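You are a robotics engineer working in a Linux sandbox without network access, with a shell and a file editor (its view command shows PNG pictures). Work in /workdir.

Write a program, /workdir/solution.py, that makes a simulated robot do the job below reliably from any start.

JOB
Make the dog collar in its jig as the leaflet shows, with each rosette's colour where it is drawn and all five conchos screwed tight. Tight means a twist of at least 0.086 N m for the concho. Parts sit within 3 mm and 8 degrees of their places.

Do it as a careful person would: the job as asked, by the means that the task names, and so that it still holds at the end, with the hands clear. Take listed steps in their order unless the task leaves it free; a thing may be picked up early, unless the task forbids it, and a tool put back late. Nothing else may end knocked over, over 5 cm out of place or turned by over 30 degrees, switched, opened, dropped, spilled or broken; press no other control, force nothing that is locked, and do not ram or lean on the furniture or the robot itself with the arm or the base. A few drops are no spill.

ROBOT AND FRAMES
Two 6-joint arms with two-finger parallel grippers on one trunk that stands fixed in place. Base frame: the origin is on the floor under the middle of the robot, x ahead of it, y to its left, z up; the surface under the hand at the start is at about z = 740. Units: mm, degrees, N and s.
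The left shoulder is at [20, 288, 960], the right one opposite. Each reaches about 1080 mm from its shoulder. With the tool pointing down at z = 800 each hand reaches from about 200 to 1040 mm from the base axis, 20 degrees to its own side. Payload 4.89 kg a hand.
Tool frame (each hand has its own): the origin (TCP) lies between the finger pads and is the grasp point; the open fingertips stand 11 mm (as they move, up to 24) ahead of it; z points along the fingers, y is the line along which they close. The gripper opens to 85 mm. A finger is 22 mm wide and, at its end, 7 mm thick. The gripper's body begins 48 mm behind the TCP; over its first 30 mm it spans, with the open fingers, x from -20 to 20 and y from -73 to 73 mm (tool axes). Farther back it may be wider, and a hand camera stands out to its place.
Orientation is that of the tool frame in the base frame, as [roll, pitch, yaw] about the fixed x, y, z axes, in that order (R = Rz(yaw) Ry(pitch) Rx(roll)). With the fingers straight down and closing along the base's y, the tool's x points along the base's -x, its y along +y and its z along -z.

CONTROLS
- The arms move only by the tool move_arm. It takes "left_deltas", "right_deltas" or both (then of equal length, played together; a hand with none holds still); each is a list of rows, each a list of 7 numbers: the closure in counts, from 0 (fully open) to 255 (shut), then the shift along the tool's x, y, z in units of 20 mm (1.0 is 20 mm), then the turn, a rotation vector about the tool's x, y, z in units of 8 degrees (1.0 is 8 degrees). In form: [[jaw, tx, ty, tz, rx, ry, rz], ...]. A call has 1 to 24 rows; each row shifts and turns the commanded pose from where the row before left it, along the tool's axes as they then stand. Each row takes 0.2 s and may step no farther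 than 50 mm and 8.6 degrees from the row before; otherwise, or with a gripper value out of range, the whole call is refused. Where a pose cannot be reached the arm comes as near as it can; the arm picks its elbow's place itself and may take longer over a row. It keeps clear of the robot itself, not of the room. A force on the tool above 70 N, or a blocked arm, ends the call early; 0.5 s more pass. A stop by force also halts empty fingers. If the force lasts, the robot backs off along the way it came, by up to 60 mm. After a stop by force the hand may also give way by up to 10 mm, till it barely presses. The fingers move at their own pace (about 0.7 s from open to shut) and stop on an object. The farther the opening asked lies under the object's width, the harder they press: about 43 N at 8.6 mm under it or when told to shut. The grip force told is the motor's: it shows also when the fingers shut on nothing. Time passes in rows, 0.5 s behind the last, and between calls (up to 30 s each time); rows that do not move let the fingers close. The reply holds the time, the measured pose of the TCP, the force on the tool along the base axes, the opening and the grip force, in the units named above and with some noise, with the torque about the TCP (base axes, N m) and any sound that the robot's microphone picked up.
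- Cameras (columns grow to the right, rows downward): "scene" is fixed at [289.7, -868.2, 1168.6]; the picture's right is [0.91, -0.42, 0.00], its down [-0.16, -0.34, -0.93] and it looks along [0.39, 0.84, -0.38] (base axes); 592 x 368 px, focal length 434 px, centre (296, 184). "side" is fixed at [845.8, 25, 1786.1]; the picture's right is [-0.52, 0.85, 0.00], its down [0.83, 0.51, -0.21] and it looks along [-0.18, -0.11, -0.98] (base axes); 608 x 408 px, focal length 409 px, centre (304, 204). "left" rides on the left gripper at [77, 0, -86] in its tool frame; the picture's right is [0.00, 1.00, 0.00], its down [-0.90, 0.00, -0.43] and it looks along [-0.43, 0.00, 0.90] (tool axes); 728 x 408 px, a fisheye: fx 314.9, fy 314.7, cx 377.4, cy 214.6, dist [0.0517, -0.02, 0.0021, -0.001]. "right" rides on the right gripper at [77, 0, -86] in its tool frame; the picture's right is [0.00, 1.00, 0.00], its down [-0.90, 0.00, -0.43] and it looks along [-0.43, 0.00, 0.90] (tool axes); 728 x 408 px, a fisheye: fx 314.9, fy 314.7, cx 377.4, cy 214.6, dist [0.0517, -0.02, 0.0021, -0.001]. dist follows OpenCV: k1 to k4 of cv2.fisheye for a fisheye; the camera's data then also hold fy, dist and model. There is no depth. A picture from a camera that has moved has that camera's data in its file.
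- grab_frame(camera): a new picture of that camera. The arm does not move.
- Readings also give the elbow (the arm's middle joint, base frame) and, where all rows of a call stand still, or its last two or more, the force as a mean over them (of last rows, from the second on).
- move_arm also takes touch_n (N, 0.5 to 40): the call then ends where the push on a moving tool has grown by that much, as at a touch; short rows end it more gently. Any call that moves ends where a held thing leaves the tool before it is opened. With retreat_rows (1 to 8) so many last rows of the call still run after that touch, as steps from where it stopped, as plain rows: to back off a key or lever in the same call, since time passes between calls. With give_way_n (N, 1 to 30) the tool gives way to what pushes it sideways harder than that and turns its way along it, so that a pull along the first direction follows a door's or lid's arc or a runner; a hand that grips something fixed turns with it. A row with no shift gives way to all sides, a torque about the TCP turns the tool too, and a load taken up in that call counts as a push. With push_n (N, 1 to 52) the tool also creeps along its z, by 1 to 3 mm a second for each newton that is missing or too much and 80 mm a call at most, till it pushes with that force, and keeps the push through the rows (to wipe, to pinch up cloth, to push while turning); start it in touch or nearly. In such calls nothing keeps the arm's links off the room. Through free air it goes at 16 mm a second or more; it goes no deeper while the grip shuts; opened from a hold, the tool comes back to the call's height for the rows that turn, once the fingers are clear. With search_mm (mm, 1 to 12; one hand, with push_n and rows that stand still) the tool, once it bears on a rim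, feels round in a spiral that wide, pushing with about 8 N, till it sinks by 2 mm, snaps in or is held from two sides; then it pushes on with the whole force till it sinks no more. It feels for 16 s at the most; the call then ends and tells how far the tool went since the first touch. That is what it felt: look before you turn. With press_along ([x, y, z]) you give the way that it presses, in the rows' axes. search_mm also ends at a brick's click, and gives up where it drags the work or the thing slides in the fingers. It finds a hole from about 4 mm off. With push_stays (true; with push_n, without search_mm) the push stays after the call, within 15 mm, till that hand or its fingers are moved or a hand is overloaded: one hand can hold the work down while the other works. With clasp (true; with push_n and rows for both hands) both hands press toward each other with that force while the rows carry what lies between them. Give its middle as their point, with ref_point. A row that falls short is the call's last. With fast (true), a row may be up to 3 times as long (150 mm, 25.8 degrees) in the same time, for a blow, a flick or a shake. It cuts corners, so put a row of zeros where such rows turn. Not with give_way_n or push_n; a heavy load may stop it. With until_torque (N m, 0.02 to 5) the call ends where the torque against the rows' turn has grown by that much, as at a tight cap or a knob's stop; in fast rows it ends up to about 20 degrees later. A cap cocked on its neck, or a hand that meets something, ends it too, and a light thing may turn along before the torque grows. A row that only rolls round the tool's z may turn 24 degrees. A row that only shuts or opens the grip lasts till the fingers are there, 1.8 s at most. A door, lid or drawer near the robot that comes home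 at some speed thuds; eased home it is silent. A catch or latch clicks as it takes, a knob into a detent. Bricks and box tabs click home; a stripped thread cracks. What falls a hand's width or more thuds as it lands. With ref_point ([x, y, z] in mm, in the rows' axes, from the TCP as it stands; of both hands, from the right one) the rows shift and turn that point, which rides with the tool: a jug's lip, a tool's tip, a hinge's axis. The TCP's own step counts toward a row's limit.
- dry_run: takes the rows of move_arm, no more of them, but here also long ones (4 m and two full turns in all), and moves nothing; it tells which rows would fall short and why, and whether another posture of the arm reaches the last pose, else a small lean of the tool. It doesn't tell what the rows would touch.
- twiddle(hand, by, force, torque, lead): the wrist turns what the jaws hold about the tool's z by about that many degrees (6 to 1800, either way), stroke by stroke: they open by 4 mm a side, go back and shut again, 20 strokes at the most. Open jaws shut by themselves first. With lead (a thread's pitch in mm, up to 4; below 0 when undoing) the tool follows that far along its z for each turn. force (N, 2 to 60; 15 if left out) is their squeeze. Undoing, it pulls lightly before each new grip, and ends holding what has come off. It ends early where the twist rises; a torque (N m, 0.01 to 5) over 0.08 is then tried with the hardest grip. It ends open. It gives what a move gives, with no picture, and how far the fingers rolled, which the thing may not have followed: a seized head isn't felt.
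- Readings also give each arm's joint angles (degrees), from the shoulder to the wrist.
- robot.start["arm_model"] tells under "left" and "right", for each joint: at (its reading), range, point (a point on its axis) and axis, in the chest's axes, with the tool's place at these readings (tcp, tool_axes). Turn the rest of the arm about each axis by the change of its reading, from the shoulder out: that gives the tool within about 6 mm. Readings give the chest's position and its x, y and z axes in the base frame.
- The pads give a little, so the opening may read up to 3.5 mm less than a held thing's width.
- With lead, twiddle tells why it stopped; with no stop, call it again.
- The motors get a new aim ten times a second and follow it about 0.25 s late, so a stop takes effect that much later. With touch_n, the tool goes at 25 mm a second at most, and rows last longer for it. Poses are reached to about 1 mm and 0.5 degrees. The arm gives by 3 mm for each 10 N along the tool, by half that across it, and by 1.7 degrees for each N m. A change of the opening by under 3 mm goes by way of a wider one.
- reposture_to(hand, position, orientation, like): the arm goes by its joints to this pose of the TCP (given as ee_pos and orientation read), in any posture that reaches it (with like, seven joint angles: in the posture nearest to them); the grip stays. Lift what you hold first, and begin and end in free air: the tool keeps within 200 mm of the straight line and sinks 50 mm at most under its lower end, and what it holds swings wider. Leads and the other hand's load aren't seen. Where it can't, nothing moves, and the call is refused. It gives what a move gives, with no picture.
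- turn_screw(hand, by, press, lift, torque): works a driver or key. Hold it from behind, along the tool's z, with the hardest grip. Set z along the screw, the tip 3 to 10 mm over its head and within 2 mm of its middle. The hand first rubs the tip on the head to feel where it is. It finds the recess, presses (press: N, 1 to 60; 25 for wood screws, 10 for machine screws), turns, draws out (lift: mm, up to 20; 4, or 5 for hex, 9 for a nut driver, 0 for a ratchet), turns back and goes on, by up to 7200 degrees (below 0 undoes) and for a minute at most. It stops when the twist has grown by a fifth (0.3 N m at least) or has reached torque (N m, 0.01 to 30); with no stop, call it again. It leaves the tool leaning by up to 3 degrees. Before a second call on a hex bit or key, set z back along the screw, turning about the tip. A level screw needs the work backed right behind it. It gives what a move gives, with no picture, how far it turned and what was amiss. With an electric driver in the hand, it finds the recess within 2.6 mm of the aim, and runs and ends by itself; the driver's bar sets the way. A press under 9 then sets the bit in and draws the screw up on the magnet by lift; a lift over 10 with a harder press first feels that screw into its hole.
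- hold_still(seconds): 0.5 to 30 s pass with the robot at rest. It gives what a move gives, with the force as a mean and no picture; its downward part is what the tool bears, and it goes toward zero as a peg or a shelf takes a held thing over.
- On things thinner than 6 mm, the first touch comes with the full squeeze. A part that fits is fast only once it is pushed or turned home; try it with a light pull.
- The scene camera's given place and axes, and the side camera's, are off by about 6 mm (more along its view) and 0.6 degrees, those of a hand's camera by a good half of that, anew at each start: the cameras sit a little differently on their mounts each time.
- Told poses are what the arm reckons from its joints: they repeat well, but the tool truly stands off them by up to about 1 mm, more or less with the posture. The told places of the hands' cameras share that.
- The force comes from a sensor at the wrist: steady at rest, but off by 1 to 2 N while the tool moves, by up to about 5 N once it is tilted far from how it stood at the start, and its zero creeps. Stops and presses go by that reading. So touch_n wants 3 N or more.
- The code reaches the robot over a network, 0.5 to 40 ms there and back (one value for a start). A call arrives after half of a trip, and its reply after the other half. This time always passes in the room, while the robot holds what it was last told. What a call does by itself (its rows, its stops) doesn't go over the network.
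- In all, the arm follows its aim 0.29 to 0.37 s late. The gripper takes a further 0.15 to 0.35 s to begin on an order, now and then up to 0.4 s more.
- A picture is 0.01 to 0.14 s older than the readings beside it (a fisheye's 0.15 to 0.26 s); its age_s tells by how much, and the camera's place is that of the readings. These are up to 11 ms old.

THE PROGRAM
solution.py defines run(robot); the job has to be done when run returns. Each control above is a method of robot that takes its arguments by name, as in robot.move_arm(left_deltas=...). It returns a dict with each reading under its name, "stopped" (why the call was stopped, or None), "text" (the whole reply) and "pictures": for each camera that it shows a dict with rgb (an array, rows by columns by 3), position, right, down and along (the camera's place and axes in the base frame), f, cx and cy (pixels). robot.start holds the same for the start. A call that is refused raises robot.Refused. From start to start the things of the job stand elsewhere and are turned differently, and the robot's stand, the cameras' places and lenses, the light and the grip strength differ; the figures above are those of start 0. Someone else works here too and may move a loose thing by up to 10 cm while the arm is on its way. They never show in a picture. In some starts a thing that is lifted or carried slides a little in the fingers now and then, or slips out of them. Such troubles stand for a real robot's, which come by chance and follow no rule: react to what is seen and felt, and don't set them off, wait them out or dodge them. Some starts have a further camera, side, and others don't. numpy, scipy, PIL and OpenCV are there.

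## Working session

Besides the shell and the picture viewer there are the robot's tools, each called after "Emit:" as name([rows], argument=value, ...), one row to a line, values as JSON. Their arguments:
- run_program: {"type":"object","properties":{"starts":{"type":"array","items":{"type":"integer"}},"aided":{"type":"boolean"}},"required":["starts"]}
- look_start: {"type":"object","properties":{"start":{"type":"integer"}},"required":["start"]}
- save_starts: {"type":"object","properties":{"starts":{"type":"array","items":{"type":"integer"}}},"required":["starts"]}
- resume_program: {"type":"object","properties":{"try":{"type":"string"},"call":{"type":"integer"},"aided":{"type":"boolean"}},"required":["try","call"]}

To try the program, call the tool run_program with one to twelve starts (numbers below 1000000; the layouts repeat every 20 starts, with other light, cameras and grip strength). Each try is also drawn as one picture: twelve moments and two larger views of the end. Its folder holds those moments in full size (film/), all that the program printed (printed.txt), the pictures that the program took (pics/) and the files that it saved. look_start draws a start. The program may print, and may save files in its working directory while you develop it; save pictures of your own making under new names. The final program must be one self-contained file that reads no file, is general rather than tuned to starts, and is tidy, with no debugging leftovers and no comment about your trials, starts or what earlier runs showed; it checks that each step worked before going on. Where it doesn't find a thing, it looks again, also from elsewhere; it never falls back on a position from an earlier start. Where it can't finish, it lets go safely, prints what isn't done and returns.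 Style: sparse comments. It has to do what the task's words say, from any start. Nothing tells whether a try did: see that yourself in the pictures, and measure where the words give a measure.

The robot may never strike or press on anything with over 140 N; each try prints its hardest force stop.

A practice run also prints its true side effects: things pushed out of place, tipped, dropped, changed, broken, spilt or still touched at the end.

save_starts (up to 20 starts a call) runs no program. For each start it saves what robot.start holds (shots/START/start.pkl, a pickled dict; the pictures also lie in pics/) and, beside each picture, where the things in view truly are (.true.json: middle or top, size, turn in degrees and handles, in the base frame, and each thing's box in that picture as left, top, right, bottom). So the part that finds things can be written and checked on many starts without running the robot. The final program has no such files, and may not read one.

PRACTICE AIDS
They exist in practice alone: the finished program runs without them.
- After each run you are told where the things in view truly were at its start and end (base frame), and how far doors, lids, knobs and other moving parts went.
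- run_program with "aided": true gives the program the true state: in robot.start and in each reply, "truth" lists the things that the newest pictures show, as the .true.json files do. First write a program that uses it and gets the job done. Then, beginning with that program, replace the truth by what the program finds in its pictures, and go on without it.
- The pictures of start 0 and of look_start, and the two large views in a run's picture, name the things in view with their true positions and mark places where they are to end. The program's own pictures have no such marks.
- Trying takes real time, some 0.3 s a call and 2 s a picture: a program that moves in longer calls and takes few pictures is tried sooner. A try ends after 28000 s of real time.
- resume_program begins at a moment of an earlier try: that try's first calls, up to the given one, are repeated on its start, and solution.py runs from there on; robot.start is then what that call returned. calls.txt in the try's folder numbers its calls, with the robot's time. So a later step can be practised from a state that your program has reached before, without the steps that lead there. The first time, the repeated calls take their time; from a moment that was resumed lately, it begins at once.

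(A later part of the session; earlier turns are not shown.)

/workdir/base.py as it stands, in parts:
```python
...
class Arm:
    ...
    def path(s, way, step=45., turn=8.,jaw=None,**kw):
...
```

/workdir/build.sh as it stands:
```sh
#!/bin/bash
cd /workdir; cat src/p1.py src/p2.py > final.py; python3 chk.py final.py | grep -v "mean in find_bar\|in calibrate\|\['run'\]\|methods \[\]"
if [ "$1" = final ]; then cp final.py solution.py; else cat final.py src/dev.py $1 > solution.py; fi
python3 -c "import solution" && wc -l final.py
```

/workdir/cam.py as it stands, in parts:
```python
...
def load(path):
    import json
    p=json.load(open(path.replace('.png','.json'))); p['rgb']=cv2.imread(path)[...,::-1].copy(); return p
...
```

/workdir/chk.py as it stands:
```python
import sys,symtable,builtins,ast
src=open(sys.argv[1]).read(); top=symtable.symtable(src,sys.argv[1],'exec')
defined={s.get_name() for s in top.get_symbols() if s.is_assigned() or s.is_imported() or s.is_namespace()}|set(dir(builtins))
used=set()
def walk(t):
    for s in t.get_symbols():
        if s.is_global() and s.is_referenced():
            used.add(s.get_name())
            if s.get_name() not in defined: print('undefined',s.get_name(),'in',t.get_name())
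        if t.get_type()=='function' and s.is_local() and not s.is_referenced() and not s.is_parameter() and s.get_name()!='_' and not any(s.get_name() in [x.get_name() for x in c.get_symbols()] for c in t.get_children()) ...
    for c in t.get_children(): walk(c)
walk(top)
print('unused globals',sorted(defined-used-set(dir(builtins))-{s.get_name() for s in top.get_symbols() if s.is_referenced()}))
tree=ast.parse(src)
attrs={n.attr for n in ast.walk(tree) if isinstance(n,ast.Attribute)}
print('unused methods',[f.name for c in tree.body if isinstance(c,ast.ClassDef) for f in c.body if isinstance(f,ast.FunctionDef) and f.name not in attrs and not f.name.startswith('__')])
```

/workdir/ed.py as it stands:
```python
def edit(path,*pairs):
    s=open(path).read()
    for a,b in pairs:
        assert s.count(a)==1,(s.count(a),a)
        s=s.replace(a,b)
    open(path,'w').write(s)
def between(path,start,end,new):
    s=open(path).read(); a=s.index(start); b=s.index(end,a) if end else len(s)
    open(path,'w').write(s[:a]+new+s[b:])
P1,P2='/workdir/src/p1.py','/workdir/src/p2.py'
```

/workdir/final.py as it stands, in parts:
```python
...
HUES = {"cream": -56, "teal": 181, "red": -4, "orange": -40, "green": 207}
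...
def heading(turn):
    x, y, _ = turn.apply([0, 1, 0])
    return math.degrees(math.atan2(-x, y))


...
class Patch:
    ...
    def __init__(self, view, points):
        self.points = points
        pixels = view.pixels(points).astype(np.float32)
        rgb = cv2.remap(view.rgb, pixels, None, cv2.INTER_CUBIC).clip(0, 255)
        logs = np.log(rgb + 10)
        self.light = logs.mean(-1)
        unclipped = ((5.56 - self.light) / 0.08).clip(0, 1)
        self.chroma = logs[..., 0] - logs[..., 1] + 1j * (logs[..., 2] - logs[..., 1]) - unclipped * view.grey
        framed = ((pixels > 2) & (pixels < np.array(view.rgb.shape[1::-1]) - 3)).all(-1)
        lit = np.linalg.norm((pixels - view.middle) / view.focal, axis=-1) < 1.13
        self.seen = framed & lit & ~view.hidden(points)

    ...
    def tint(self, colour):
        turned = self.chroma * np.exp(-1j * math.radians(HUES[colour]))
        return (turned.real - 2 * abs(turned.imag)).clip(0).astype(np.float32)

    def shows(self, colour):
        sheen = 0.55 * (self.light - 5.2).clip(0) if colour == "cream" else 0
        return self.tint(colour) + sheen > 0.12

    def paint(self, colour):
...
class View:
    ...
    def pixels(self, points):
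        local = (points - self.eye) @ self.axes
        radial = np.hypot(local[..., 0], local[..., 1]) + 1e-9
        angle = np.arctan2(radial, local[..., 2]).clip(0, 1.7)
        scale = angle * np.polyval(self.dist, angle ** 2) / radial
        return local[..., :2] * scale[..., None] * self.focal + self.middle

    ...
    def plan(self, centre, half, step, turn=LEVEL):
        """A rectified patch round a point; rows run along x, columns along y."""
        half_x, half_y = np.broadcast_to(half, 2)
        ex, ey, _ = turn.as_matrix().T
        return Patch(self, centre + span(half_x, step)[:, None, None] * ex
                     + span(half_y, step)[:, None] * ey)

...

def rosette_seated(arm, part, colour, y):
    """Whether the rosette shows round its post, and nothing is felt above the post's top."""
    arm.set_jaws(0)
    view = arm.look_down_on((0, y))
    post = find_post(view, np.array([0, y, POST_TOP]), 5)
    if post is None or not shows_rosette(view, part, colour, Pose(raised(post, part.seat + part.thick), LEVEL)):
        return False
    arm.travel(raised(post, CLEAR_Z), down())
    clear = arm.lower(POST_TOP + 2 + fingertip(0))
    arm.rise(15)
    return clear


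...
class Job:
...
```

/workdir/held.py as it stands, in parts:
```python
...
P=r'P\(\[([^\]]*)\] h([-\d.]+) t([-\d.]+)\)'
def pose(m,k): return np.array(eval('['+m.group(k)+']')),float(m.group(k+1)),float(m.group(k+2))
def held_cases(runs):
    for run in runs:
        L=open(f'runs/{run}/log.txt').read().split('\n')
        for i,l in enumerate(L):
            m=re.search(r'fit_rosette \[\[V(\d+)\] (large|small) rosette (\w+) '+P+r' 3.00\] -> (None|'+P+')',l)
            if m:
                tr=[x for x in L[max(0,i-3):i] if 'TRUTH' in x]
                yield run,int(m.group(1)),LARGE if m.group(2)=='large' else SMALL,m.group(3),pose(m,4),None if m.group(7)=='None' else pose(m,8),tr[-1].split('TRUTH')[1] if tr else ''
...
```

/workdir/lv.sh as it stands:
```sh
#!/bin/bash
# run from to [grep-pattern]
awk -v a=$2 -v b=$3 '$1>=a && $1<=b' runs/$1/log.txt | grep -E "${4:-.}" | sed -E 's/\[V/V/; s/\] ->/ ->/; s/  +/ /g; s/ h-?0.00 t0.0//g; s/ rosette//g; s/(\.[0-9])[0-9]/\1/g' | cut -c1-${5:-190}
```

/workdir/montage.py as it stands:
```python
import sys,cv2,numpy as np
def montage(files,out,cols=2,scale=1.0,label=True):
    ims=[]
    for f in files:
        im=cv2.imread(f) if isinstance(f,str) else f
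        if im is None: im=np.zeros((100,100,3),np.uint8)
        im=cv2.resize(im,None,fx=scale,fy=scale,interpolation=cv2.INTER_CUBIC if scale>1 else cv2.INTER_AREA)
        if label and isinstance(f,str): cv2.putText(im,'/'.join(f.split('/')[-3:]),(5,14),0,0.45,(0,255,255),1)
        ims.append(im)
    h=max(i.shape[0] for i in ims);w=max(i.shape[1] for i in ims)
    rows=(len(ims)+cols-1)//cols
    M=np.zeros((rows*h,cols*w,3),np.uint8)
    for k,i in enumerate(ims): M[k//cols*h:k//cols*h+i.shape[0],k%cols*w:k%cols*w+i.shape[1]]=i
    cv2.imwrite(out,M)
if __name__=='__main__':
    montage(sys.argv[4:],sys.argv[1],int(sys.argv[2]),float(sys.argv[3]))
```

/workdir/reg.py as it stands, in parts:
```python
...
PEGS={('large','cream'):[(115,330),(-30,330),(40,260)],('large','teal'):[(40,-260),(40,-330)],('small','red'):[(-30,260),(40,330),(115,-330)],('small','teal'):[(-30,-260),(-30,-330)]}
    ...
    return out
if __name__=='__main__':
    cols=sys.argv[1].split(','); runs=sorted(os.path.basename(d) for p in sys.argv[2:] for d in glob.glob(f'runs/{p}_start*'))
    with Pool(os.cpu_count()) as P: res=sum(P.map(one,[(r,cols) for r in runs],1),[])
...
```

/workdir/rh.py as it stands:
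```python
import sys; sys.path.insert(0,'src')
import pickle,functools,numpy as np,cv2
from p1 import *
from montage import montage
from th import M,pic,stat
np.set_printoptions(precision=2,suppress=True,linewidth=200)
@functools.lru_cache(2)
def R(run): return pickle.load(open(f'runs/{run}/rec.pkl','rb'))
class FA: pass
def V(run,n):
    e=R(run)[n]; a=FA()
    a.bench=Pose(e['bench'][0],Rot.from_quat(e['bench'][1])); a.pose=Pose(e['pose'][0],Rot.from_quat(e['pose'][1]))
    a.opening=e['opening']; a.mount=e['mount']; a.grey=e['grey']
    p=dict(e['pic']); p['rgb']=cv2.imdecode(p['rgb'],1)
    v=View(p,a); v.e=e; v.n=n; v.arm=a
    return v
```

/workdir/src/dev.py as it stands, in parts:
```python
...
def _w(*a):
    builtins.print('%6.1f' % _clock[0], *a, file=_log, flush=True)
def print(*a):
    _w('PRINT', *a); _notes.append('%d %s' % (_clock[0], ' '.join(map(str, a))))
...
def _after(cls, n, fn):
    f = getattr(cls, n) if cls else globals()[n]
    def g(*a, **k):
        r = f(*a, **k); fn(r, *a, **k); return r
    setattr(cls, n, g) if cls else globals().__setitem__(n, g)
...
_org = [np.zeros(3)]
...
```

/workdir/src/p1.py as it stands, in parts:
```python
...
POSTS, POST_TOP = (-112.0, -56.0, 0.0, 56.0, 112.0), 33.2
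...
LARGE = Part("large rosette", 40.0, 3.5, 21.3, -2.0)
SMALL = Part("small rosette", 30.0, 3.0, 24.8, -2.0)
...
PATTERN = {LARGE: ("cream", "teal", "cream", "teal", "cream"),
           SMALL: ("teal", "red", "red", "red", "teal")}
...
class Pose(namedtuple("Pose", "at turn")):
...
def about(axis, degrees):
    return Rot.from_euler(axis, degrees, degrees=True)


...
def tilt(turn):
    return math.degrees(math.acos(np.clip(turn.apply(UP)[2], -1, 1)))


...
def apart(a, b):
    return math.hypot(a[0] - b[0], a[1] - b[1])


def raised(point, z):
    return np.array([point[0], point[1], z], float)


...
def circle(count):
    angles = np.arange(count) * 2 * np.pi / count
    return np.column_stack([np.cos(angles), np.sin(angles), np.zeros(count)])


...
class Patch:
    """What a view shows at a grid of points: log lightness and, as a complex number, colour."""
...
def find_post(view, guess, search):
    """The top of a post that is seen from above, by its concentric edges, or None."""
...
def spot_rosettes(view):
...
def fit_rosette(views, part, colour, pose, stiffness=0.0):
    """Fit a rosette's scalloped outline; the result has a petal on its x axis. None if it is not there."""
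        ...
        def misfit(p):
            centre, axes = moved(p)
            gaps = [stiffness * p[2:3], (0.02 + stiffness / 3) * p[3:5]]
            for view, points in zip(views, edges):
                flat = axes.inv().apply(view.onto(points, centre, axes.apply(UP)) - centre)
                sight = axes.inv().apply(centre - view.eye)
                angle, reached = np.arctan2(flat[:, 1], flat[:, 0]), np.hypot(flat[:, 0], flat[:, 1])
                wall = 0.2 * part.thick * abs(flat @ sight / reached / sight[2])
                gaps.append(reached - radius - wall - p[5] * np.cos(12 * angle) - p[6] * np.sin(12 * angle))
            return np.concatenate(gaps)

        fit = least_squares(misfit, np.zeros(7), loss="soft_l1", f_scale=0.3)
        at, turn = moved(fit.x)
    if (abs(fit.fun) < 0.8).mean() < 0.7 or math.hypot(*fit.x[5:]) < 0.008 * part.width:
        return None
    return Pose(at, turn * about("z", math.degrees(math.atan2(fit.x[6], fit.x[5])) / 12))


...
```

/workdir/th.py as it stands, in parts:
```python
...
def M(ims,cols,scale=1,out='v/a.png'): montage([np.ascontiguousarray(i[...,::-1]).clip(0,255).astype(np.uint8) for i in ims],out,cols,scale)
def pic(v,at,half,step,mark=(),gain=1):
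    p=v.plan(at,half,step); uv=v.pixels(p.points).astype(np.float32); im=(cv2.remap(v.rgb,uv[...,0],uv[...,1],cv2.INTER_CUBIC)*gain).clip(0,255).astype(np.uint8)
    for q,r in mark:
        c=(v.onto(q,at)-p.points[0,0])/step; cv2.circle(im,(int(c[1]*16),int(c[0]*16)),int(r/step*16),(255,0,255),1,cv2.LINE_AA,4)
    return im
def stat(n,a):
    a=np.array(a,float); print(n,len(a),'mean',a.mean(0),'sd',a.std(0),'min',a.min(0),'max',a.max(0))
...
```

```bash
cd /workdir; cat > t1.py <<'E'
from rh import *
res=pickle.load(open('v/reg.pkl','rb'))
sel=[r for r in res if r[5] and (r[7] is None or r[7][3]>4) and (r[0]!='027_start217')]
ims=[]
for r in sel[:8]:
    at=np.array([*r[5],12.])
    for n in (r[1],r[1]+1):
        v=V(r[0],n); ims.append(pic(v,at,36,0.4))
        p=v.plan(at,36,0.4); d=np.linalg.norm(p.points-at,axis=-1); i=(d>8)&(d<15); o=(d>26)&(d<32)
        uv=v.pixels(p.points).astype(np.float32); rgb=cv2.remap(v.rgb,uv,None,cv2.INTER_LINEAR)
        print(r[0],n,'grey',np.round(v.grey,2),'in',np.percentile(rgb[i],[10,90],axis=0).round().astype(int).tolist(),'out',np.percentile(rgb[o],90,axis=0).round(), 'max',v.rgb.max((0,1)).round())
M(ims,8)
E
python3 t1.py
```

```text
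019_start107 35 grey 0.06j in [[252, 230, 179], [255, 254, 244]] out [192. 190. 203.] max [255. 255. 255.]
019_start107 36 grey 0.06j in [[114, 87, 62], [228, 195, 169]] out [148. 147. 157.] max [255. 255. 255.]
019_start107 80 grey 0.06j in [[253, 230, 182], [255, 255, 243]] out [191. 190. 203.] max [255. 255. 255.]
019_start107 81 grey 0.06j in [[136, 106, 77], [201, 162, 133]] out [169. 169. 181.] max [255. 255. 255.]
019_start135 35 grey (-0.02+0.03j) in [[252, 232, 174], [255, 254, 222]] out [176. 180. 187.] max [255. 255. 255.]
019_start135 36 grey (-0.02+0.03j) in [[194, 156, 109], [252, 220, 173]] out [146. 149. 153.] max [255. 255. 255.]
019_start135 70 grey (-0.02+0.03j) in [[253, 238, 178], [255, 255, 227]] out [177. 182. 188.] max [255. 255. 255.]
019_start135 71 grey (-0.02+0.03j) in [[190, 153, 105], [253, 223, 177]] out [143. 146. 150.] max [255. 255. 254.]
019_start135 84 grey (-0.02+0.03j) in [[252, 229, 171], [255, 254, 222]] out [171. 175. 182.] max [255. 255. 255.]
019_start135 85 grey (-0.02+0.03j) in [[184, 147, 102], [241, 210, 167]] out [136. 139. 143.] max [255. 254. 254.]
027_start200 36 grey (-0.03+0.02j) in [[253, 237, 177], [255, 255, 244]] out [186. 192. 196.] max [255. 255. 255.]
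027_start200 37 grey (-0.03+0.02j) in [[145, 117, 81], [219, 184, 143]] out [173. 179. 183.] max [255. 255. 255.]
027_start200 58 grey (-0.03+0.02j) in [[253, 236, 176], [255, 255, 243]] out [186. 192. 196.] max [255. 255. 255.]
027_start200 59 grey (-0.04+0.02j) in [[167, 135, 95], [248, 208, 160]] out [195. 202. 206.] max [255. 255. 255.]
027_start201 51 grey (-0.02+0.02j) in [[252, 231, 179], [255, 253, 245]] out [229. 232. 238.] max [255. 255. 255.]
027_start201 52 grey (-0.02+0.02j) in [[127, 99, 68], [242, 218, 186]] out [142. 143. 148.] max [255. 255. 255.]
```

View /workdir/v/a.png

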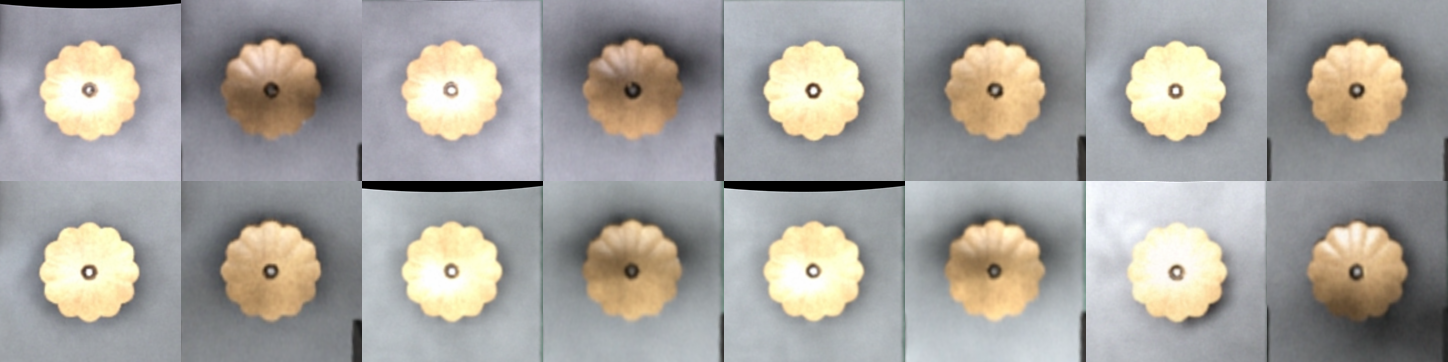

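```bash
cd /workdir; cat > t1.py <<'E'
from ed import *
edit(P1,('''        self.light = logs.mean(-1)
''','''        self.light = logs.mean(-1)
        self.burnt = ((rgb[..., 0] - 238) / 12).clip(0, 1)
'''),
('''        turned = self.chroma * np.exp(-1j * math.radians(HUES[colour]))
        return (turned.real - 2 * abs(turned.imag)).clip(0).astype(np.float32)
''','''        """How strongly a colour shows. Cream burns out to white in strong light."""
        turned = self.chroma * np.exp(-1j * math.radians(HUES[colour]))
        least = 0.3 * self.burnt if colour == "cream" else 0
        return np.maximum(turned.real - 2 * abs(turned.imag), least).astype(np.float32)
'''),
('''        sheen = 0.55 * (self.light - 5.2).clip(0) if colour == "cream" else 0
        return self.tint(colour) + sheen > 0.12
''','''        return self.tint(colour) > 0.12
'''))
E
python3 t1.py; python3 reg.py cream 027 019 017
```

```text
297 found 141 before 102
lost [('019_start132', 68), ('027_start204', 34), ('027_start204', 42), ('027_start204', 50)]
new [('start107', 35, [40.0, 260.0, 11.0, 1.0]), ('start107', 80, [-30.0, 330.0, 11.0, 1.0]), ('start135', 70, [40.0, 260.0, 11.0, 2.0]), ('start200', 36, [-30.0, 330.0, 11.0, 3.0]), ('start200', 58, [-30.0, 330.0, 11.0, 3.0]), ('start217', 36, [90.0, 36.0, 2.0, 2.0]), ('start217', 38, [40.0, 260.0, 11.0, 1.0]), ('start217', 40, [115.0, 330.0, 11.0, 1.0]), ('start217', 54, [90.0, 36.0, 2.0, 0.0]), ('start217', 56, [40.0, 260.0, 11.0, 2.0]), ('start217', 76, [40.0, 260.0, 11.0, 0.0]), ('start217', 92, [90.0, 36.0, 2.0, 0.0]), ('start217', 94, [40.0, 260.0, 10.0, 2.0]), ('start217', 118, [90.0, 36.0, 2.0, 0.0]), ('start217', 128, [40.0, 260.0, 11.0, 2.0]), ('start217', 153, [90.0, 36.0, 1.0, 1.0]), ('start217', 157, [40.0, 260.0, 11.0, 2.0]), ('start217',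 179, [90.0, 36.0, 2.0, 1.0]), ('start217', 189, [40.0, 260.0, 11.0, 2.0]), ('start217', 212, [90.0, 36.0, 2.0, 1.0]), ('start217', 214, [40.0, 260.0, 11.0, 1.0]), ('start217', 238, [90.0, 36.0, 2.0, 1.0]), ('start217', 248, [40.0, 260.0, 11.0, 2.0]), ('start217', 263, [90.0, 36.0, 2.0, 1.0]), ('start217', 265, [40.0, 260.0, 11.0, 2.0]), ('start217', 285, [90.0, 36.0, 2.0, 1.0]), ('start217', 293, [40.0, 260.0, 11.0, 1.0]), ('start217', 320, [90.0, 36.0, 2.0, 0.0]), ('start217', 322, [40.0, 260.0, 11.0, 2.0]), ('start217', 346, [90.0, 36.0, 2.0, 1.0])]
peg none [('019_start132', 91), ('027_start204', 34), ('027_start204', 42), ('027_start204', 50)]
peg 94 mean [-0.19 -0.09  0.44  1.69] sd [0.28 0.22 0.57 0.87] min [-1.06 -0.47 -1.74  0.27] max [0.4  0.5  1.59 5.54]
tilt>4 3 |z|>2 0
```

```bash
cd /workdir; cat > t1.py <<'E'
from rh import *
ims=[];t=[]
for run,n0,at in (('027_start204',34,None),('027_start204',42,None),('019_start132',91,None),('019_start132',68,None)):
    r=[r for r in pickle.load(open('v/reg.pkl','rb')) if r[0]==run and r[1]==n0][0]
    at=np.array([*(r[5] or r[4][:2]),12.])
    for n in (n0,n0+1):
        v=V(run,n); ims.append(pic(v,at,36,0.4))
        p=v.plan(at,36,0.4); d=np.linalg.norm(p.points-at,axis=-1); i=(d>8)&(d<15); o=(d>26)&(d<32)
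        uv=v.pixels(p.points).astype(np.float32); rgb=cv2.remap(v.rgb,uv,None,cv2.INTER_LINEAR)
        print(run,n,'grey',np.round(v.grey,2),'in',np.percentile(rgb[i],[10,90],axis=0).round().astype(int).tolist(),'out',np.percentile(rgb[o],90,axis=0).round(), np.percentile(p.tint('cream')[i],[10,50]))
        t.append(np.dstack([(p.tint('cream')*600).clip(0,255).astype(np.uint8)]*3))
M(ims+t,8)
E
python3 t1.py
```

```text
027_start204 34 grey (-0.03+0.02j) in [[216, 183, 134], [241, 232, 206]] out [180. 185. 189.] [0.1  0.24]
027_start204 35 grey (-0.03+0.02j) in [[104, 82, 55], [240, 218, 185]] out [148. 152. 155.] [0.22 0.38]
027_start204 42 grey (-0.03+0.02j) in [[228, 195, 142], [243, 235, 216]] out [172. 176. 180.] [0.09 0.18]
027_start204 43 grey (-0.03+0.02j) in [[117, 93, 62], [223, 207, 178]] out [128. 132. 135.] [0.17 0.37]
019_start132 91 grey (0.01+0.06j) in [[230, 199, 159], [235, 220, 203]] out [161. 159. 170.] [0.06 0.12]
019_start132 92 grey (0.01+0.06j) in [[159, 120, 85], [249, 214, 183]] out [171. 169. 180.] [0.27 0.38]
019_start132 68 grey (-0.05+0.09j) in [[194, 165, 128], [246, 241, 222]] out [244. 239. 217.] [0.17 0.27]
019_start132 69 grey (-0.05+0.09j) in [[95, 75, 55], [173, 145, 112]] out [169. 149. 161.] [0.33 0.4 ]
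```

View /workdir/v/a.png

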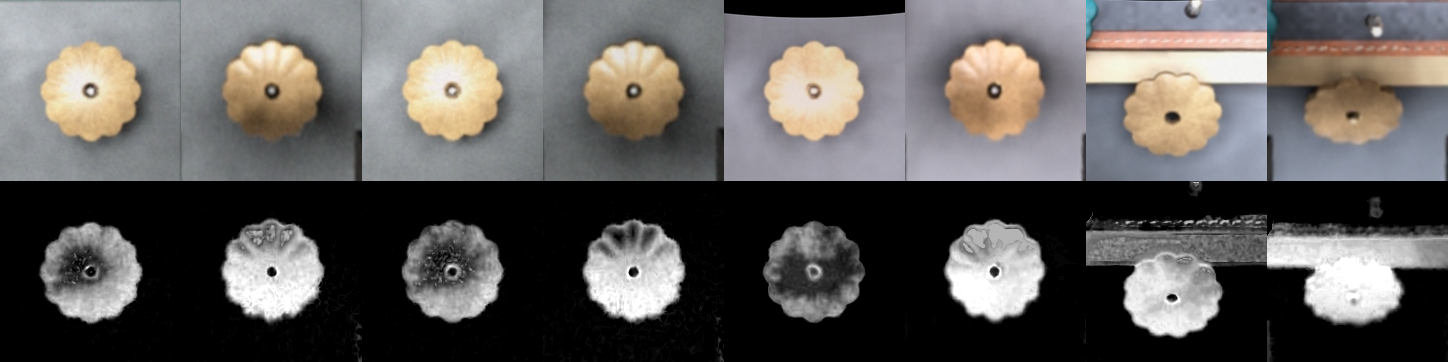

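```bash
cd /workdir; cat > t1.py <<'E'
from ed import *
edit(P1,('''        self.light = logs.mean(-1)
        self.burnt = ((rgb[..., 0] - 238) / 12).clip(0, 1)
''','''        self.light, self.red = logs.mean(-1), rgb[..., 0]
'''),
('''        """How strongly a colour shows. Cream burns out to white in strong light."""
        turned = self.chroma * np.exp(-1j * math.radians(HUES[colour]))
        least = 0.3 * self.burnt if colour == "cream" else 0
        return np.maximum(turned.real - 2 * abs(turned.imag), least).astype(np.float32)
''','''        """How strongly a colour shows. Strong light bleaches cream, in the end to white."""
        turned = self.chroma * np.exp(-1j * math.radians(HUES[colour]))
        tint = (turned.real - 2 * abs(turned.imag)).clip(0)
        if colour == "cream":
            unbleached = tint * np.interp(self.red, (180, 230), (1, 3)) + np.interp(self.red, (238, 250), (0, 0.3))
            tint = np.maximum(tint, unbleached.clip(0, 0.3))
        return tint.astype(np.float32)
'''))
edit('reg.py',("[:30])","[:0])"))
E
python3 t1.py; python3 reg.py cream 027 019; python3 reg.py red,teal 027 019; grep -h "fit_rosette\|locate_ros" runs/017_start102/log.txt | head -2
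```

```text
297 found 145 before 102
lost [('019_start132', 68)]
new []
peg none []
peg 98 mean [-0.37 -0.11  0.88  1.33] sd [0.31 0.22 0.51 0.64] min [-1.15 -0.54 -0.47  0.17] max [0.27 0.41 2.31 3.31]
tilt>4 0 |z|>2 2
367 found 364 before 364
lost []
new []
peg none []
peg 166 mean [-0.31  0.    0.31  1.67] sd [0.46 0.25 0.48 1.51] min [-1.42 -0.87 -0.88  0.05] max [ 3.28  0.78  1.49 17.04]
tilt>4 2 |z|>2 0
 263.8 fit_rosette [[V34 V35] large rosette cream P([12.83, 196.74, 10.0] h-0.00 t0.0)] -> None
 270.8 fit_rosette [[V36 V37] large rosette cream P([-31.17, 328.74, 10.0] h-0.00 t0.0)] -> P([-30.16, 329.84, 11.61] h0.09 t0.7)
```

```bash
cd /workdir; python3 - <<'E'
import pickle
for r in pickle.load(open('v/reg.pkl','rb')):
    if r[5] and r[7] is not None and r[7][3]>3.5: print(r[0],r[1],r[2],r[3],r[7].round(1))
E
cp src/p1.py /tmp/p1_a.py; cat > t1.py <<'E'
from ed import *
edit(P1,('gaps = [stiffness * p[2:3], (0.02 + stiffness / 3) * p[3:5]]','gaps = [stiffness * p[2:3], (0.02 + stiffness / 3) * p[3:5], 2 * p[7:]]'),
('gaps.append(reached - radius - wall - p[5] * np.cos(12 * angle) - p[6] * np.sin(12 * angle))','scallops = p[5] * np.cos(12 * angle) + p[6] * np.sin(12 * angle)\n                gaps.append(reached - radius - p[7] - wall - scallops)'),
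('least_squares(misfit, np.zeros(7), loss="soft_l1"','least_squares(misfit, np.zeros(8), loss="soft_l1"'),
('math.hypot(*fit.x[5:])','math.hypot(*fit.x[5:7])'))
E
python3 t1.py; python3 reg.py cream 027 019; python3 reg.py red,teal 027 019
```

```text
019_start117 213 small red [ 39.5 329.9  11.    3.8]
019_start121 98 small red [ 114.7 -329.7   10.6    3.6]
019_start121 113 small red [ 40.1 329.6  11.1   3.5]
019_start128 114 small red [ 114.2 -330.3   11.2    3.5]
019_start128 118 small red [-26.7 260.3  11.7  17. ]
019_start132 185 small red [ 114.3 -330.2   10.3    3.8]
027_start204 62 small red [ 39.9 329.9  11.    4. ]
297 found 145 before 102
lost [('019_start132', 68)]
new []
peg none []
peg 98 mean [ 0.03 -0.11 -0.03  1.89] sd [0.28 0.21 0.5  0.99] min [-0.83 -0.47 -1.19  0.05] max [0.56 0.34 1.48 4.36]
tilt>4 2 |z|>2 0
367 found 363 before 364
lost [('019_start123', 173)]
new []
peg none []
peg 166 mean [-0.12  0.   -0.15  1.37] sd [0.46 0.24 0.45 1.52] min [-1.16 -0.86 -1.27  0.02] max [ 3.36  0.72  1.08 19.23]
tilt>4 1 |z|>2 0
```

```bash
cd /workdir; cat > reg2.py <<'E'
from rh import *
from held import held_cases
import p1,re,glob,sys,os
from multiprocessing import Pool
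from reg import PEGS
def one(run):
    rec=R(run); s=[n for n,e in enumerate(rec) if 'survey' in e['by']][:2]
    leads=[l for n in s for l in p1.spot_rosettes(V(run,n))]
    sc=[]
    for (pn,c),ps in PEGS.items():
        for p in ps: sc.append(max([l.score for l in leads if l.part.name.startswith(pn) and l.colour==c and apart(l.at,p)<8],default=0))
    false=[round(l.score,2) for l in leads if not any(apart(l.at,p)<8 for p in PEGS[l.part.name[:5],l.colour])]
    seat=[]
    for n,e in enumerate(rec):
        if 'rosette_seated' in e['by']:
            v=V(run,n); y=min(POSTS,key=lambda y:abs(y-v.tool.at[1]))
            post=p1.find_post(v,np.array([0,y,POST_TOP]),5)
            if post is None: seat.append(-1); continue
            k=len(seat); part=LARGE if k<5 else SMALL; col=PATTERN[part][POSTS.index(y)]
            rings=circle(24)[:,None]*np.array([0.2,0.28,0.36])[:,None]*part.width
            seat.append(round(float(Patch(v,raised(post,part.seat+part.thick)+rings).shows(col).mean()),2))
    H=[]
    for _,n,part,col,p,f,tr in held_cases([run]):
        r=p1.fit_rosette([V(run,n)],part,col,Pose(p[0],about('z',p[1])),3.0)
        H.append(None if r is None else np.r_[r.at-p[0],tilt(r.turn)])
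    return run,min(sc),false,seat,H
if __name__=='__main__':
    runs=sorted(os.path.basename(d) for p in sys.argv[1:] for d in glob.glob(f'runs/{p}_start*'))
    with Pool(2) as P: res=P.map(one,runs,1)
    for run,m,false,seat,H in res: print(run,'min %.2f'%m,'false',len(false),max(false,default=0),'seat',min(seat),len(seat),'heldNone',sum(h is None for h in H))
    stat('held',[h for r in res for h in r[4] if h is not None])
E
python3 reg2.py 027
```

```text
027_start200 min 0.94 false 2 0.58 seat 1.0 10 heldNone 0
027_start201 min 0.93 false 2 0.6 seat 0.88 10 heldNone 0
027_start202 min 0.89 false 2 0.61 seat 1.0 10 heldNone 0
027_start203 min 1.00 false 2 0.63 seat 1.0 10 heldNone 0
027_start204 min 0.97 false 2 0.6 seat 0.0 12 heldNone 0
027_start205 min 0.98 false 2 0.6 seat 0.99 10 heldNone 0
027_start206 min 0.97 false 2 0.62 seat 1.0 10 heldNone 0
027_start207 min 0.94 false 2 0.62 seat 1.0 10 heldNone 0
027_start208 min 1.00 false 2 0.61 seat 1.0 10 heldNone 0
027_start209 min 0.55 false 2 0.62 seat 1.0 10 heldNone 0
027_start210 min 0.95 false 2 0.6 seat 0.97 10 heldNone 0
027_start217 min 0.87 false 3 0.7 seat 0.0 9 heldNone 0
held 114 mean [0.01 0.06 0.01 1.38] sd [0.35 0.14 0.01 0.94] min [-1.32 -0.33 -0.    0.06] max [1.19 0.66 0.02 4.16]
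```

```bash
cd /workdir; ./lv.sh 027_start204 640 900 "locate|pick_|put_aside|PRINT|seated|fit_ros|settle|lower|SEARCH|find_post|SLIP|TEXT.*stopp" 190 | head -40; ./lv.sh 027_start208 1050 1085 "." 190 | head; ./lv.sh 027_start208 1235 1265 "." 190 | grep -v roll | head -12
```

```text
 641.3 pick_up [right small P([-30.3, -259.9, 9.0] h0.2 t0.0) -14.7 0.0 -> P([0.0, -0.0, 21.8] h-14.9 t0.3)
 641.3 pick_rosette [right V70 small P([-30.3, -259.9, 11.0] h0.2 t1.2) 0 -> P([0.0, -0.0, 21.8] h-14.9 t0.3)
 645.6 find_post V72 [ 0. 112. 33.2] 4.5 -> [ 0.5 111.8 33.2]
 645.6 fit_rosette [V72] small teal P([74.3, 91.7, 48.0] h0.1 t0.3) 3.0 -> P([74.7, 91.6, 47.8] h0.0 t0.6)
 653.9 settle [-0. 0.1 -0.1] 0.1
 655.6 lower False 49.8 P([0.7, 111.7, 53.9] h-14.7 t0.4) 27.9
 657.5 lower True 49.8 P([0.8, 111.8, 53.7] h-14.7 t0.3) 27.9
 674.4 SEARCH P([-1.0, 111.1, 53.6] h-14.9 t0.1)
 675.3 PRINT small 5 (teal): the small does not go over its post
 681.9 lower False 20.6 P([90.1, -34.0, 24.0] h0.0 t0.1) 27.9
 684.9 put_aside [right -> [ 90. -35. 0.]
 691.9 find_post V73 [ 0. 112. 33.2] 5 -> [ -0.3 113.8 33.2]
 691.9_seated [right small teal 112.0 -> False
 742.7 locate_rosette [V82 V83] small teal [ 83.9 -35.9 10. ] -> P([84.4, -34.4, 1.6] h-7.6 t1.4)
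 748.2 lower True 21.6 P([83.8, -34.0, 22.6] h7.3 t0.0) 40.1
 751.6 pick_up [right small P([84.4, -34.4, 0.0] h-7.6 t0.0) 7.4 0.0 -> P([-0.2, -0.0, 23.9] h15.0 t0.0)
 751.6 pick_rosette [right V82 small P([84.4, -34.4, 1.6] h-7.6 t1.4) 0 -> P([-0.2, -0.0, 23.9] h15.0 t0.0)
 754.8 find_post V84 [ 0. 112. 33.2] 4.5 -> [ -0.2 113.6 33.2]
 754.8 fit_rosette [V84] small teal P([74.4, 132.3, 47.2] h-0.0 t0.1) 3.0 -> P([75.1, 132.5, 46.3] h0.3 t0.7)
 756.5 TEXT 531 ['stopped in row 5 (right hand): the held thing left the tool; the commanded pose is now the measured one']
 756.5 SLIP 5 [553. 175.3 826.9] 17.7 ['add_rosette', 'place_rosette', 'thread', 'travel', 'move', 'follow', 'send']
 756.5 PRINT small 5 (teal): it slipped out
 762.6 find_post V85 [ 0. 112. 33.2] 5 -> [ -0.1 113.7 33.2]
 762.6_seated [right small teal 112.0 -> False
 806.5 locate_rosette [V94 V95] small teal [91.4 63. 10. ] -> P([93.1, 66.6, 6.6] h-13.6 t22.2)
 813.8 lower True 22.7 P([93.3, 66.1, 23.0] h83.8 t0.0) 40.1
 817.0 pick_up [left small P([93.1, 66.6, 5.1] h-13.6 t0.0) 83.7 0.0 -> P([-0.5, 0.0, 19.0] h97.4 t0.0)
 817.0 pick_rosette [left V94 small P([93.1, 66.6, 6.6] h-13.6 t22.2) 1 -> None
 825.2 lower False 20.6 P([90.2, 34.4, 24.0] h0.0 t0.1) 27.5
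 827.6 put_aside [left -> [90. 35. 0.]
 834.6 locate_rosette [V96 V97] small teal [90. 35. 0.] -> P([91.8, 34.2, 1.9] h-7.7 t0.5)
 840.5 lower True 21.6 P([91.5, 34.2, 22.9] h-22.4 t0.1) 39.4
 843.2 pick_up [left small P([91.8, 34.2, 0.0] h-7.7 t0.0) -22.7 0.0 -> P([-0.1, -0.0, 23.8] h-14.6 t0.0)
 843.2 pick_rosette [left V96 small P([91.8, 34.2, 1.9] h-7.7 t0.5) 1 -> P([-0.1, -0.0, 23.8] h-14.6 t0.0)
 846.0 find_post V98 [ 0. 112. 33.2] 4.5 -> [ -0.1 114.1 33.2]
 846.0 fit_rosette [V98] small teal P([75.0, 93.0, 46.6] h-0.1 t0.1) 3.0 -> P([76.5, 93.0, 44.2] h0.5 t3.3)
 860.5 settle [-0.2 0.2 -0.1] -0.2
 862.4 lower True 51.8 P([-0.7, 114.3, 51.3] h-15.0 t0.1) 29.9
 869.0 find_post V99 [ 0. 112. 33.2] 5 -> [ -0.2 114.1 33.2]
 873.0 lower True 59.2 P([-0.2, 114.4, 59.2] h-0.2 t0.1) 0.0
1050.1 roll True 26 0.1 20.8
1051.0 roll True 21 0.1 20.8
1051.9 roll True 16 0.2 20.8
1053.3 tighten [left [ 0.6 111.3 54.5] -> True
1056.0 concho_on_post [left [ 0.6 111.3 33.2] -> True
1056.0 add_concho [. 0 -> None
1056.0 > add_concho [. 0]
1072.2 fit_concho [V101 V102 V103] [173.5 334.6 8.6] -> P([172.6, 335.2, 5.1])
1072.2 TEXT 735 ['every row is in reach']
1077.8 lower True 25.6 P([172.3, 335.4, 25.8] h0.2 t0.2) 32.0
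1236.8 concho_on_post [left [ 0.4 55.1 33.2] -> True
1236.8 add_concho [. 1 -> None
1236.8 > add_concho [. 0]
1249.9 fit_concho [V120 V121 V122] [-106.6 34.7 -3.4] -> P([-106.5, 36.7, -6.0])
1249.9 TEXT 855 ['every row is in reach']
1256.8 lower True 13.6 P([-106.6, 36.4, 13.7] h0.0 t0.2) 32.4
1259.2 closed 21.2
1259.2 pick_up [left concho P([-106.5, 36.7, -12.0]) 0 0 -> P([-0.1, 0.0, 25.7] h0.0 t0.2)
1261.1 TEXT 861 ['stopped in row 7 (left hand): the held thing left the tool; the commanded pose is now the measured one']
1261.1 SLIP 9 [523.3 171.9 827.6] 11.2 ['place_concho', 'sight_post', 'look_down_on', 'travel', 'move', 'follow', 'send']
1261.1 PRINT concho 5: it slipped out
1263.4 > add_concho [. 1]
```

```bash
cd /workdir; cat > f_exp.py <<'E'


def _faults(spy):
    def work(self):
        S = self.steps
        keep = S[:4] + [S[4 + 2], S[4 + 4], S[9 + 2], S[9 + 3], S[4 + 3]]
        order = S[:4] + [S[4 + 2], S[4 + 3], S[4 + 4], S[9 + 2], S[9 + 3], S[9 + 4]] + S[-3:]
        self.mounted['silver'] = [-112.0, -56.0]
        self.steps = order
        _work(self)
    _work = Job.work; Job.work = work
    def probe(tag, arm):
        if not _on[0]: return
        r = spy.r.grab_frame(camera=arm.side); T = r['truth']; out = []
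        for t in (T['things'] if isinstance(T, dict) else T):
            if 'centre' in t and np.linalg.norm((np.array(t['centre']) - _org[0] - arm.pose.at)[:2]) < 12 and t['name'][:5] in ('small', 'large', 'conch'):
                out.append('%s z%.1f y%.0f t%.0f' % (t['name'][0], t['centre'][2] - _org[0][2], t.get('yaw', 0), t.get('tilt', 0)))
        _w('PROBE', tag, 'h%.0f z%.1f tw%.2f' % (heading(arm.pose.turn), arm.pose.at[2], arm.twist), out)
    _after(Arm, 'roll', lambda r, a, d, *b, **k: (k or d == 5) and probe('roll %s' % r, a))
    so = screw_on
    def screw(*a):
        _on[0] = True
        try: return so(*a)
        finally: _on[0] = False
    globals()['screw_on'] = screw
_on = [False]
E
./build.sh f_exp.py
```

```text
unused local profiles in fit_strip
unused local widened in find_post_row
1275 final.py
```

Emit:
run_program(starts=[10,1], aided=true)

```text
start 10: the program ran to its end; ended at 903 s after 693 calls; force stops 0; side effects: none; picture: runs/028_start10/film.png
truly, at the start (base frame, mm): face strap middle [570.0, 55.0, 764.0], turned -90.0 degrees; inlay strip middle [630.0, 55.0, 763.0], turned -90.0 degrees; large rosette middle [600.0, 385.0, 763.0], turned -90.0 degrees; large rosette middle [525.0, -205.0, 763.0], turned -90.0 degrees; large rosette middle [455.0, 385.0, 763.0], turned -90.0 degrees; large rosette middle [525.0, -275.0, 763.0], turned -90.0 degrees; large rosette middle [525.0, 315.0, 763.0], turned -90.0 degrees; small rosette middle [455.0, -205.0, 762.0], turned -90.0 degrees; small rosette middle [455.0, 315.0, 762.0], turned -90.0 degrees; small rosette middle [600.0, -275.0, 762.0], turned -90.0 degrees; small rosette middle [525.0, 385.0, 762.0], turned -90.0 degrees; small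 rosette middle [455.0, -275.0, 762.0], turned -90.0 degrees; concho middle [691.0, 110.0, 745.0], turned -70.0 degrees; concho middle [364.0, -46.0, 745.0], turned 153.0 degrees; concho middle [708.0, 258.0, 745.0], turned 101.0 degrees; concho middle [679.0, -357.0, 745.0], turned 56.0 degrees
truly, at the end (base frame, mm): face strap middle [486.0, 55.0, 770.0], turned -90.0 degrees; inlay strip middle [486.0, 55.0, 772.0], turned -90.0 degrees; large rosette middle [600.0, 385.0, 763.0], turned -90.0 degrees; large rosette middle [525.0, -205.0, 763.0], turned -90.0 degrees; large rosette middle [485.0, 167.0, 775.0], turned -97.0 degrees; large rosette middle [486.0, 111.0, 775.0], turned -92.0 degrees; large rosette middle [486.0, 55.0, 775.0], turned -99.0 degrees; small rosette middle [455.0, -205.0, 762.0], turned -90.0 degrees; small rosette middle [485.0, 55.0, 778.0], turned -106.0 degrees; small rosette middle [600.0, -275.0, 762.0], turned -90.0 degrees; small rosette middle [486.0, 111.0, 778.0], turned -132.0 degrees; small rosette middle [486.0, 168.0, 778.0], turned -100.0 degrees; concho middle [691.0, 110.0, 745.0], turned -70.0 degrees; concho middle [486.0, 167.0, 785.0], turned 136.0 degrees; concho middle [708.0, 258.0, 745.0], turned 101.0 degrees; concho middle [485.0, 55.0, 785.0], turned 45.0 degrees
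903 The collar is made.

start 1: the program ran to its end; ended at 844 s after 657 calls; force stops 0; side effects: none; picture: runs/028_start1/film.png
truly, at the start (base frame, mm): face strap middle [670.0, 105.0, 764.0], turned -90.0 degrees; inlay strip middle [730.0, 105.0, 763.0], turned -90.0 degrees; large rosette middle [700.0, 435.0, 763.0], turned -90.0 degrees; large rosette middle [625.0, -155.0, 763.0], turned -90.0 degrees; large rosette middle [555.0, 435.0, 763.0], turned -90.0 degrees; large rosette middle [625.0, -225.0, 763.0], turned -90.0 degrees; large rosette middle [625.0, 365.0, 763.0], turned -90.0 degrees; small rosette middle [555.0, -155.0, 762.0], turned -90.0 degrees; small rosette middle [555.0, 365.0, 762.0], turned -90.0 degrees; small rosette middle [700.0, -225.0, 762.0], turned -90.0 degrees; small rosette middle [625.0, 435.0, 762.0], turned -90.0 degrees; small rosette middle [555.0, -225.0, 762.0], turned -90.0 degrees; concho middle [496.0, 121.0, 745.0], turned 102.0 degrees; concho middle [797.0, 294.0, 745.0], turned 69.0 degrees; concho middle [473.0, 221.0, 745.0], turned -103.0 degrees; concho middle [494.0, -29.0, 745.0], turned -71.0 degrees
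truly, at the end (base frame, mm): face strap middle [586.0, 105.0, 770.0], turned -90.0 degrees; inlay strip middle [586.0, 104.0, 772.0], turned -90.0 degrees; large rosette middle [701.0, 435.0, 763.0], turned -90.0 degrees; large rosette middle [625.0, -155.0, 763.0], turned -90.0 degrees; large rosette middle [586.0, 104.0, 775.0], turned -89.0 degrees; large rosette middle [586.0, 161.0, 775.0], turned -89.0 degrees; large rosette middle [586.0, 216.0, 775.0], turned -88.0 degrees; small rosette middle [555.0, -155.0, 762.0], turned -90.0 degrees; small rosette middle [586.0, 104.0, 778.0], turned -89.0 degrees; small rosette middle [700.0, -225.0, 762.0], turned -90.0 degrees; small rosette middle [586.0, 161.0, 778.0], turned -129.0 degrees; small rosette middle [586.0, 217.0, 778.0], turned -88.0 degrees; concho middle [496.0, 121.0, 745.0], turned 102.0 degrees; concho middle [586.0, 216.0, 785.0], turned 54.0 degrees; concho middle [473.0, 221.0, 745.0], turned -103.0 degrees; concho middle [586.0, 160.0, 785.0], turned -86.0 degrees
843 The collar is made.
```

```bash
cd /workdir; for s in 10 1; do grep PROBE runs/028_start$s/log.txt | sed -E "s/PROBE roll//; s/'//g; s/ t0//g; s/True/T/; s/False/F/" | cut -c1-100 | awk '{$1=""; print}' | head -45; echo; done
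```

```text
 T h-115 z53.3 tw0.02 [l z23.0 y-98, s z27.0 y-92, c z34.0 y-173]
 T h-115 z53.0 tw0.03 [l z23.0 y-98, s z27.0 y-92, c z34.0 y-46]
 T h-115 z52.6 tw0.01 [l z23.0 y-98, s z27.0 y-92, c z34.0 y88]
 T h-115 z52.1 tw0.02 [l z23.0 y-99, s z26.0 y-103, c z33.0 y-137]
 F h-31 z51.9 tw-0.03 [l z23.0 y-99, s z26.0 y-105, c z33.0 y80]
 T h36 z54.2 tw0.06 [l z23.0 y-99, s z26.0 y-105, c z33.0 y75]
 T h30 z54.2 tw0.10 [l z23.0 y-99, s z26.0 y-105, c z33.0 y70]
 T h26 z54.1 tw0.11 [l z23.0 y-99, s z26.0 y-105, c z33.0 y65]
 T h21 z54.1 tw0.15 [l z23.0 y-99, s z26.0 y-106, c z33.0 y60]
 T h16 z54.2 tw0.16 [l z23.0 y-99, s z26.0 y-106, c z33.0 y55]
 T h10 z54.2 tw0.13 [l z23.0 y-99, s z26.0 y-106, c z33.0 y54]
 T h6 z54.2 tw0.10 [l z23.0 y-99, s z26.0 y-106, c z33.0 y54]
 T h0 z54.3 tw0.06 [l z23.0 y-99, s z26.0 y-106, c z33.0 y54]
 T h-5 z54.3 tw0.01 [l z23.0 y-99, s z26.0 y-106, c z33.0 y54]
 T h-10 z54.3 tw-0.03 [l z23.0 y-99, s z26.0 y-106, c z33.0 y54]
 T h-14 z54.3 tw0.16 [l z23.0 y-99, s z26.0 y-106, c z33.0 y54]
 T h-19 z54.3 tw0.18 [l z23.0 y-99, s z26.0 y-106, c z33.0 y50]
 T h-24 z54.3 tw0.26 [l z23.0 y-99, s z26.0 y-106, c z33.0 y45]
 T h-115 z53.5 tw0.01 [l z23.0 y-92, s z26.0 y-92]
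 T h-115 z53.1 tw0.01 [l z23.0 y-92, s z26.0 y-92]
 T h-115 z52.8 tw0.03 [l z23.0 y-92, s z26.0 y-92]
 T h-115 z52.1 tw0.03 [l z23.0 y-92, s z26.0 y-95]
 T h-115 z52.0 tw0.03 [l z23.0 y-92, s z26.0 y-117]
 F h-64 z51.7 tw-0.05 [l z23.0 y-92, s z26.0 y-132]
 T h36 z54.9 tw0.04 [l z23.0 y-92, s z26.0 y-132]
 T h31 z54.9 tw0.01 [l z23.0 y-92, s z26.0 y-132]
 T h26 z54.9 tw-0.05 [l z23.0 y-92, s z26.0 y-132]
 T h22 z54.8 tw0.13 [l z23.0 y-92, s z26.0 y-132]
 T h17 z54.8 tw0.12 [l z23.0 y-92, s z26.0 y-132]
 T h12 z54.8 tw0.18 [l z23.0 y-92, s z26.0 y-132]
 T h7 z54.8 tw0.19 [l z23.0 y-92, s z26.0 y-132]
 T h1 z54.8 tw0.23 [l z23.0 y-92, s z26.0 y-132]
 T h-115 z53.4 tw0.03 [l z23.0 y-97 t1, s z27.0 y-92 t1, c z35.0 y-74 t1]
 T h-115 z52.5 tw0.04 [l z23.0 y-97, s z27.0 y-92, c z34.0 y52]
 T h-115 z52.8 tw0.04 [l z23.0 y-97, s z26.0 y-92, c z33.0 y178]
 T h-115 z51.9 tw0.03 [l z23.0 y-97, s z26.0 y-97, c z33.0 y-47]
 F h-35 z51.8 tw-0.05 [l z23.0 y-97, s z26.0 y-100, c z33.0 y165]
 T h36 z55.1 tw0.09 [l z23.0 y-97, s z26.0 y-100, c z33.0 y160]
 T h31 z55.1 tw0.12 [l z23.0 y-97, s z26.0 y-100, c z33.0 y155]
 T h26 z55.1 tw0.16 [l z23.0 y-97, s z26.0 y-100, c z33.0 y150]
 T h21 z55.0 tw0.16 [l z23.0 y-97, s z26.0 y-100, c z33.0 y145]
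 T h16 z55.0 tw0.19 [l z23.0 y-97, s z26.0 y-100, c z33.0 y142]
 T h11 z55.0 tw0.14 [l z23.0 y-97, s z26.0 y-100, c z33.0 y142]
 T h6 z55.0 tw0.10 [l z23.0 y-97, s z26.0 y-100, c z33.0 y142]
 T h0 z55.0 tw0.08 [l z23.0 y-97, s z26.0 y-100, c z33.0 y142]

 T h-115 z54.1 tw-0.02 [l z23.0 y-88, s z26.0 y-88]
 T h-115 z53.7 tw0.00 [l z23.0 y-88, s z27.0 y-88]
 T h-115 z52.3 tw-0.01 [l z23.0 y-88, s z27.0 y-88]
 T h-115 z52.4 tw-0.03 [l z23.0 y-88, s z27.0 y-88]
 F h-34 z52.3 tw-0.08 [l z23.0 y-88, s z26.0 y-88]
 T h35 z54.6 tw0.08 [l z23.0 y-89, s z26.0 y-89]
 T h31 z54.6 tw0.11 [l z23.0 y-89, s z26.0 y-89]
 T h26 z54.6 tw0.14 [l z23.0 y-89, s z26.0 y-89]
 T h21 z54.8 tw0.14 [l z23.0 y-89 t1, s z27.0 y-89 t1]
 T h16 z54.6 tw0.12 [l z23.0 y-89, s z26.0 y-89]
 T h10 z54.6 tw0.09 [l z23.0 y-89, s z26.0 y-89]
 T h5 z54.6 tw0.04 [l z23.0 y-89, s z26.0 y-89]
 T h0 z54.6 tw0.00 [l z23.0 y-89, s z26.0 y-89]
 T h-5 z54.6 tw-0.03 [l z23.0 y-89, s z26.0 y-89]
 T h-9 z54.6 tw0.19 [l z23.0 y-89, s z26.0 y-89]
 T h-14 z54.6 tw0.19 [l z23.0 y-89, s z26.0 y-89]
 T h-115 z53.1 tw0.00 [l z24.0 y-89 t1, s z27.0 y-89 t1, c z35.0 y60 t1]
 T h-116 z52.8 tw0.00 [l z23.0 y-89 t1, s z27.0 y-89 t1, c z34.0 y-172 t1]
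 T h-115 z52.5 tw0.01 [l z24.0 y-89 t1, s z27.0 y-96 t1, c z34.0 y-47 t1]
 T h-115 z52.4 tw0.01 [l z23.0 y-89, s z27.0 y-123, c z33.0 y87 t1]
 F h-43 z52.0 tw-0.11 [l z23.0 y-89, s z26.0 y-129, c z33.0 y-67]
 T h35 z54.4 tw0.12 [l z23.0 y-89, s z26.0 y-129, c z33.0 y-71]
 T h31 z54.4 tw0.13 [l z23.0 y-89, s z26.0 y-129, c z33.0 y-76]
 T h26 z54.4 tw0.16 [l z23.0 y-89, s z26.0 y-129, c z33.0 y-81]
 T h21 z54.5 tw0.22 [l z23.0 y-89, s z26.0 y-129, c z33.0 y-85]
 T h-115 z54.6 tw0.04 [l z23.0 y-88, s z26.0 y-88, c z34.0 y-162]
 T h-115 z53.9 tw0.04 [l z23.0 y-88, s z26.0 y-88, c z34.0 y-32]
 T h-115 z54.4 tw0.00 [l z23.0 y-88, s z26.0 y-88, c z33.0 y97]
 T h-115 z53.2 tw0.03 [l z23.0 y-88, s z26.0 y-88, c z33.0 y-136]
 F h-30 z52.9 tw-0.03 [l z23.0 y-88, s z26.0 y-88, c z33.0 y83]
 T h35 z54.6 tw0.10 [l z23.0 y-88, s z26.0 y-88, c z33.0 y78]
 T h30 z54.6 tw0.09 [l z23.0 y-88, s z26.0 y-88, c z33.0 y73]
 T h25 z54.6 tw0.08 [l z23.0 y-88, s z26.0 y-88, c z33.0 y68]
 T h20 z54.6 tw0.14 [l z23.0 y-88, s z26.0 y-88, c z33.0 y63]
 T h15 z54.5 tw0.13 [l z23.0 y-88, s z26.0 y-88, c z33.0 y61]
 T h10 z54.5 tw0.09 [l z23.0 y-88, s z26.0 y-88, c z33.0 y60]
 T h5 z54.5 tw0.07 [l z23.0 y-88, s z26.0 y-88, c z33.0 y60]
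 T h0 z54.5 tw0.04 [l z23.0 y-88, s z26.0 y-88, c z33.0 y60]
 T h-5 z54.6 tw0.02 [l z23.0 y-88, s z26.0 y-88, c z33.0 y60]
 T h-10 z54.5 tw0.15 [l z23.0 y-88, s z26.0 y-88, c z33.0 y58]
 T h-15 z54.5 tw0.22 [l z23.0 y-88, s z26.0 y-88, c z33.0 y54]
```

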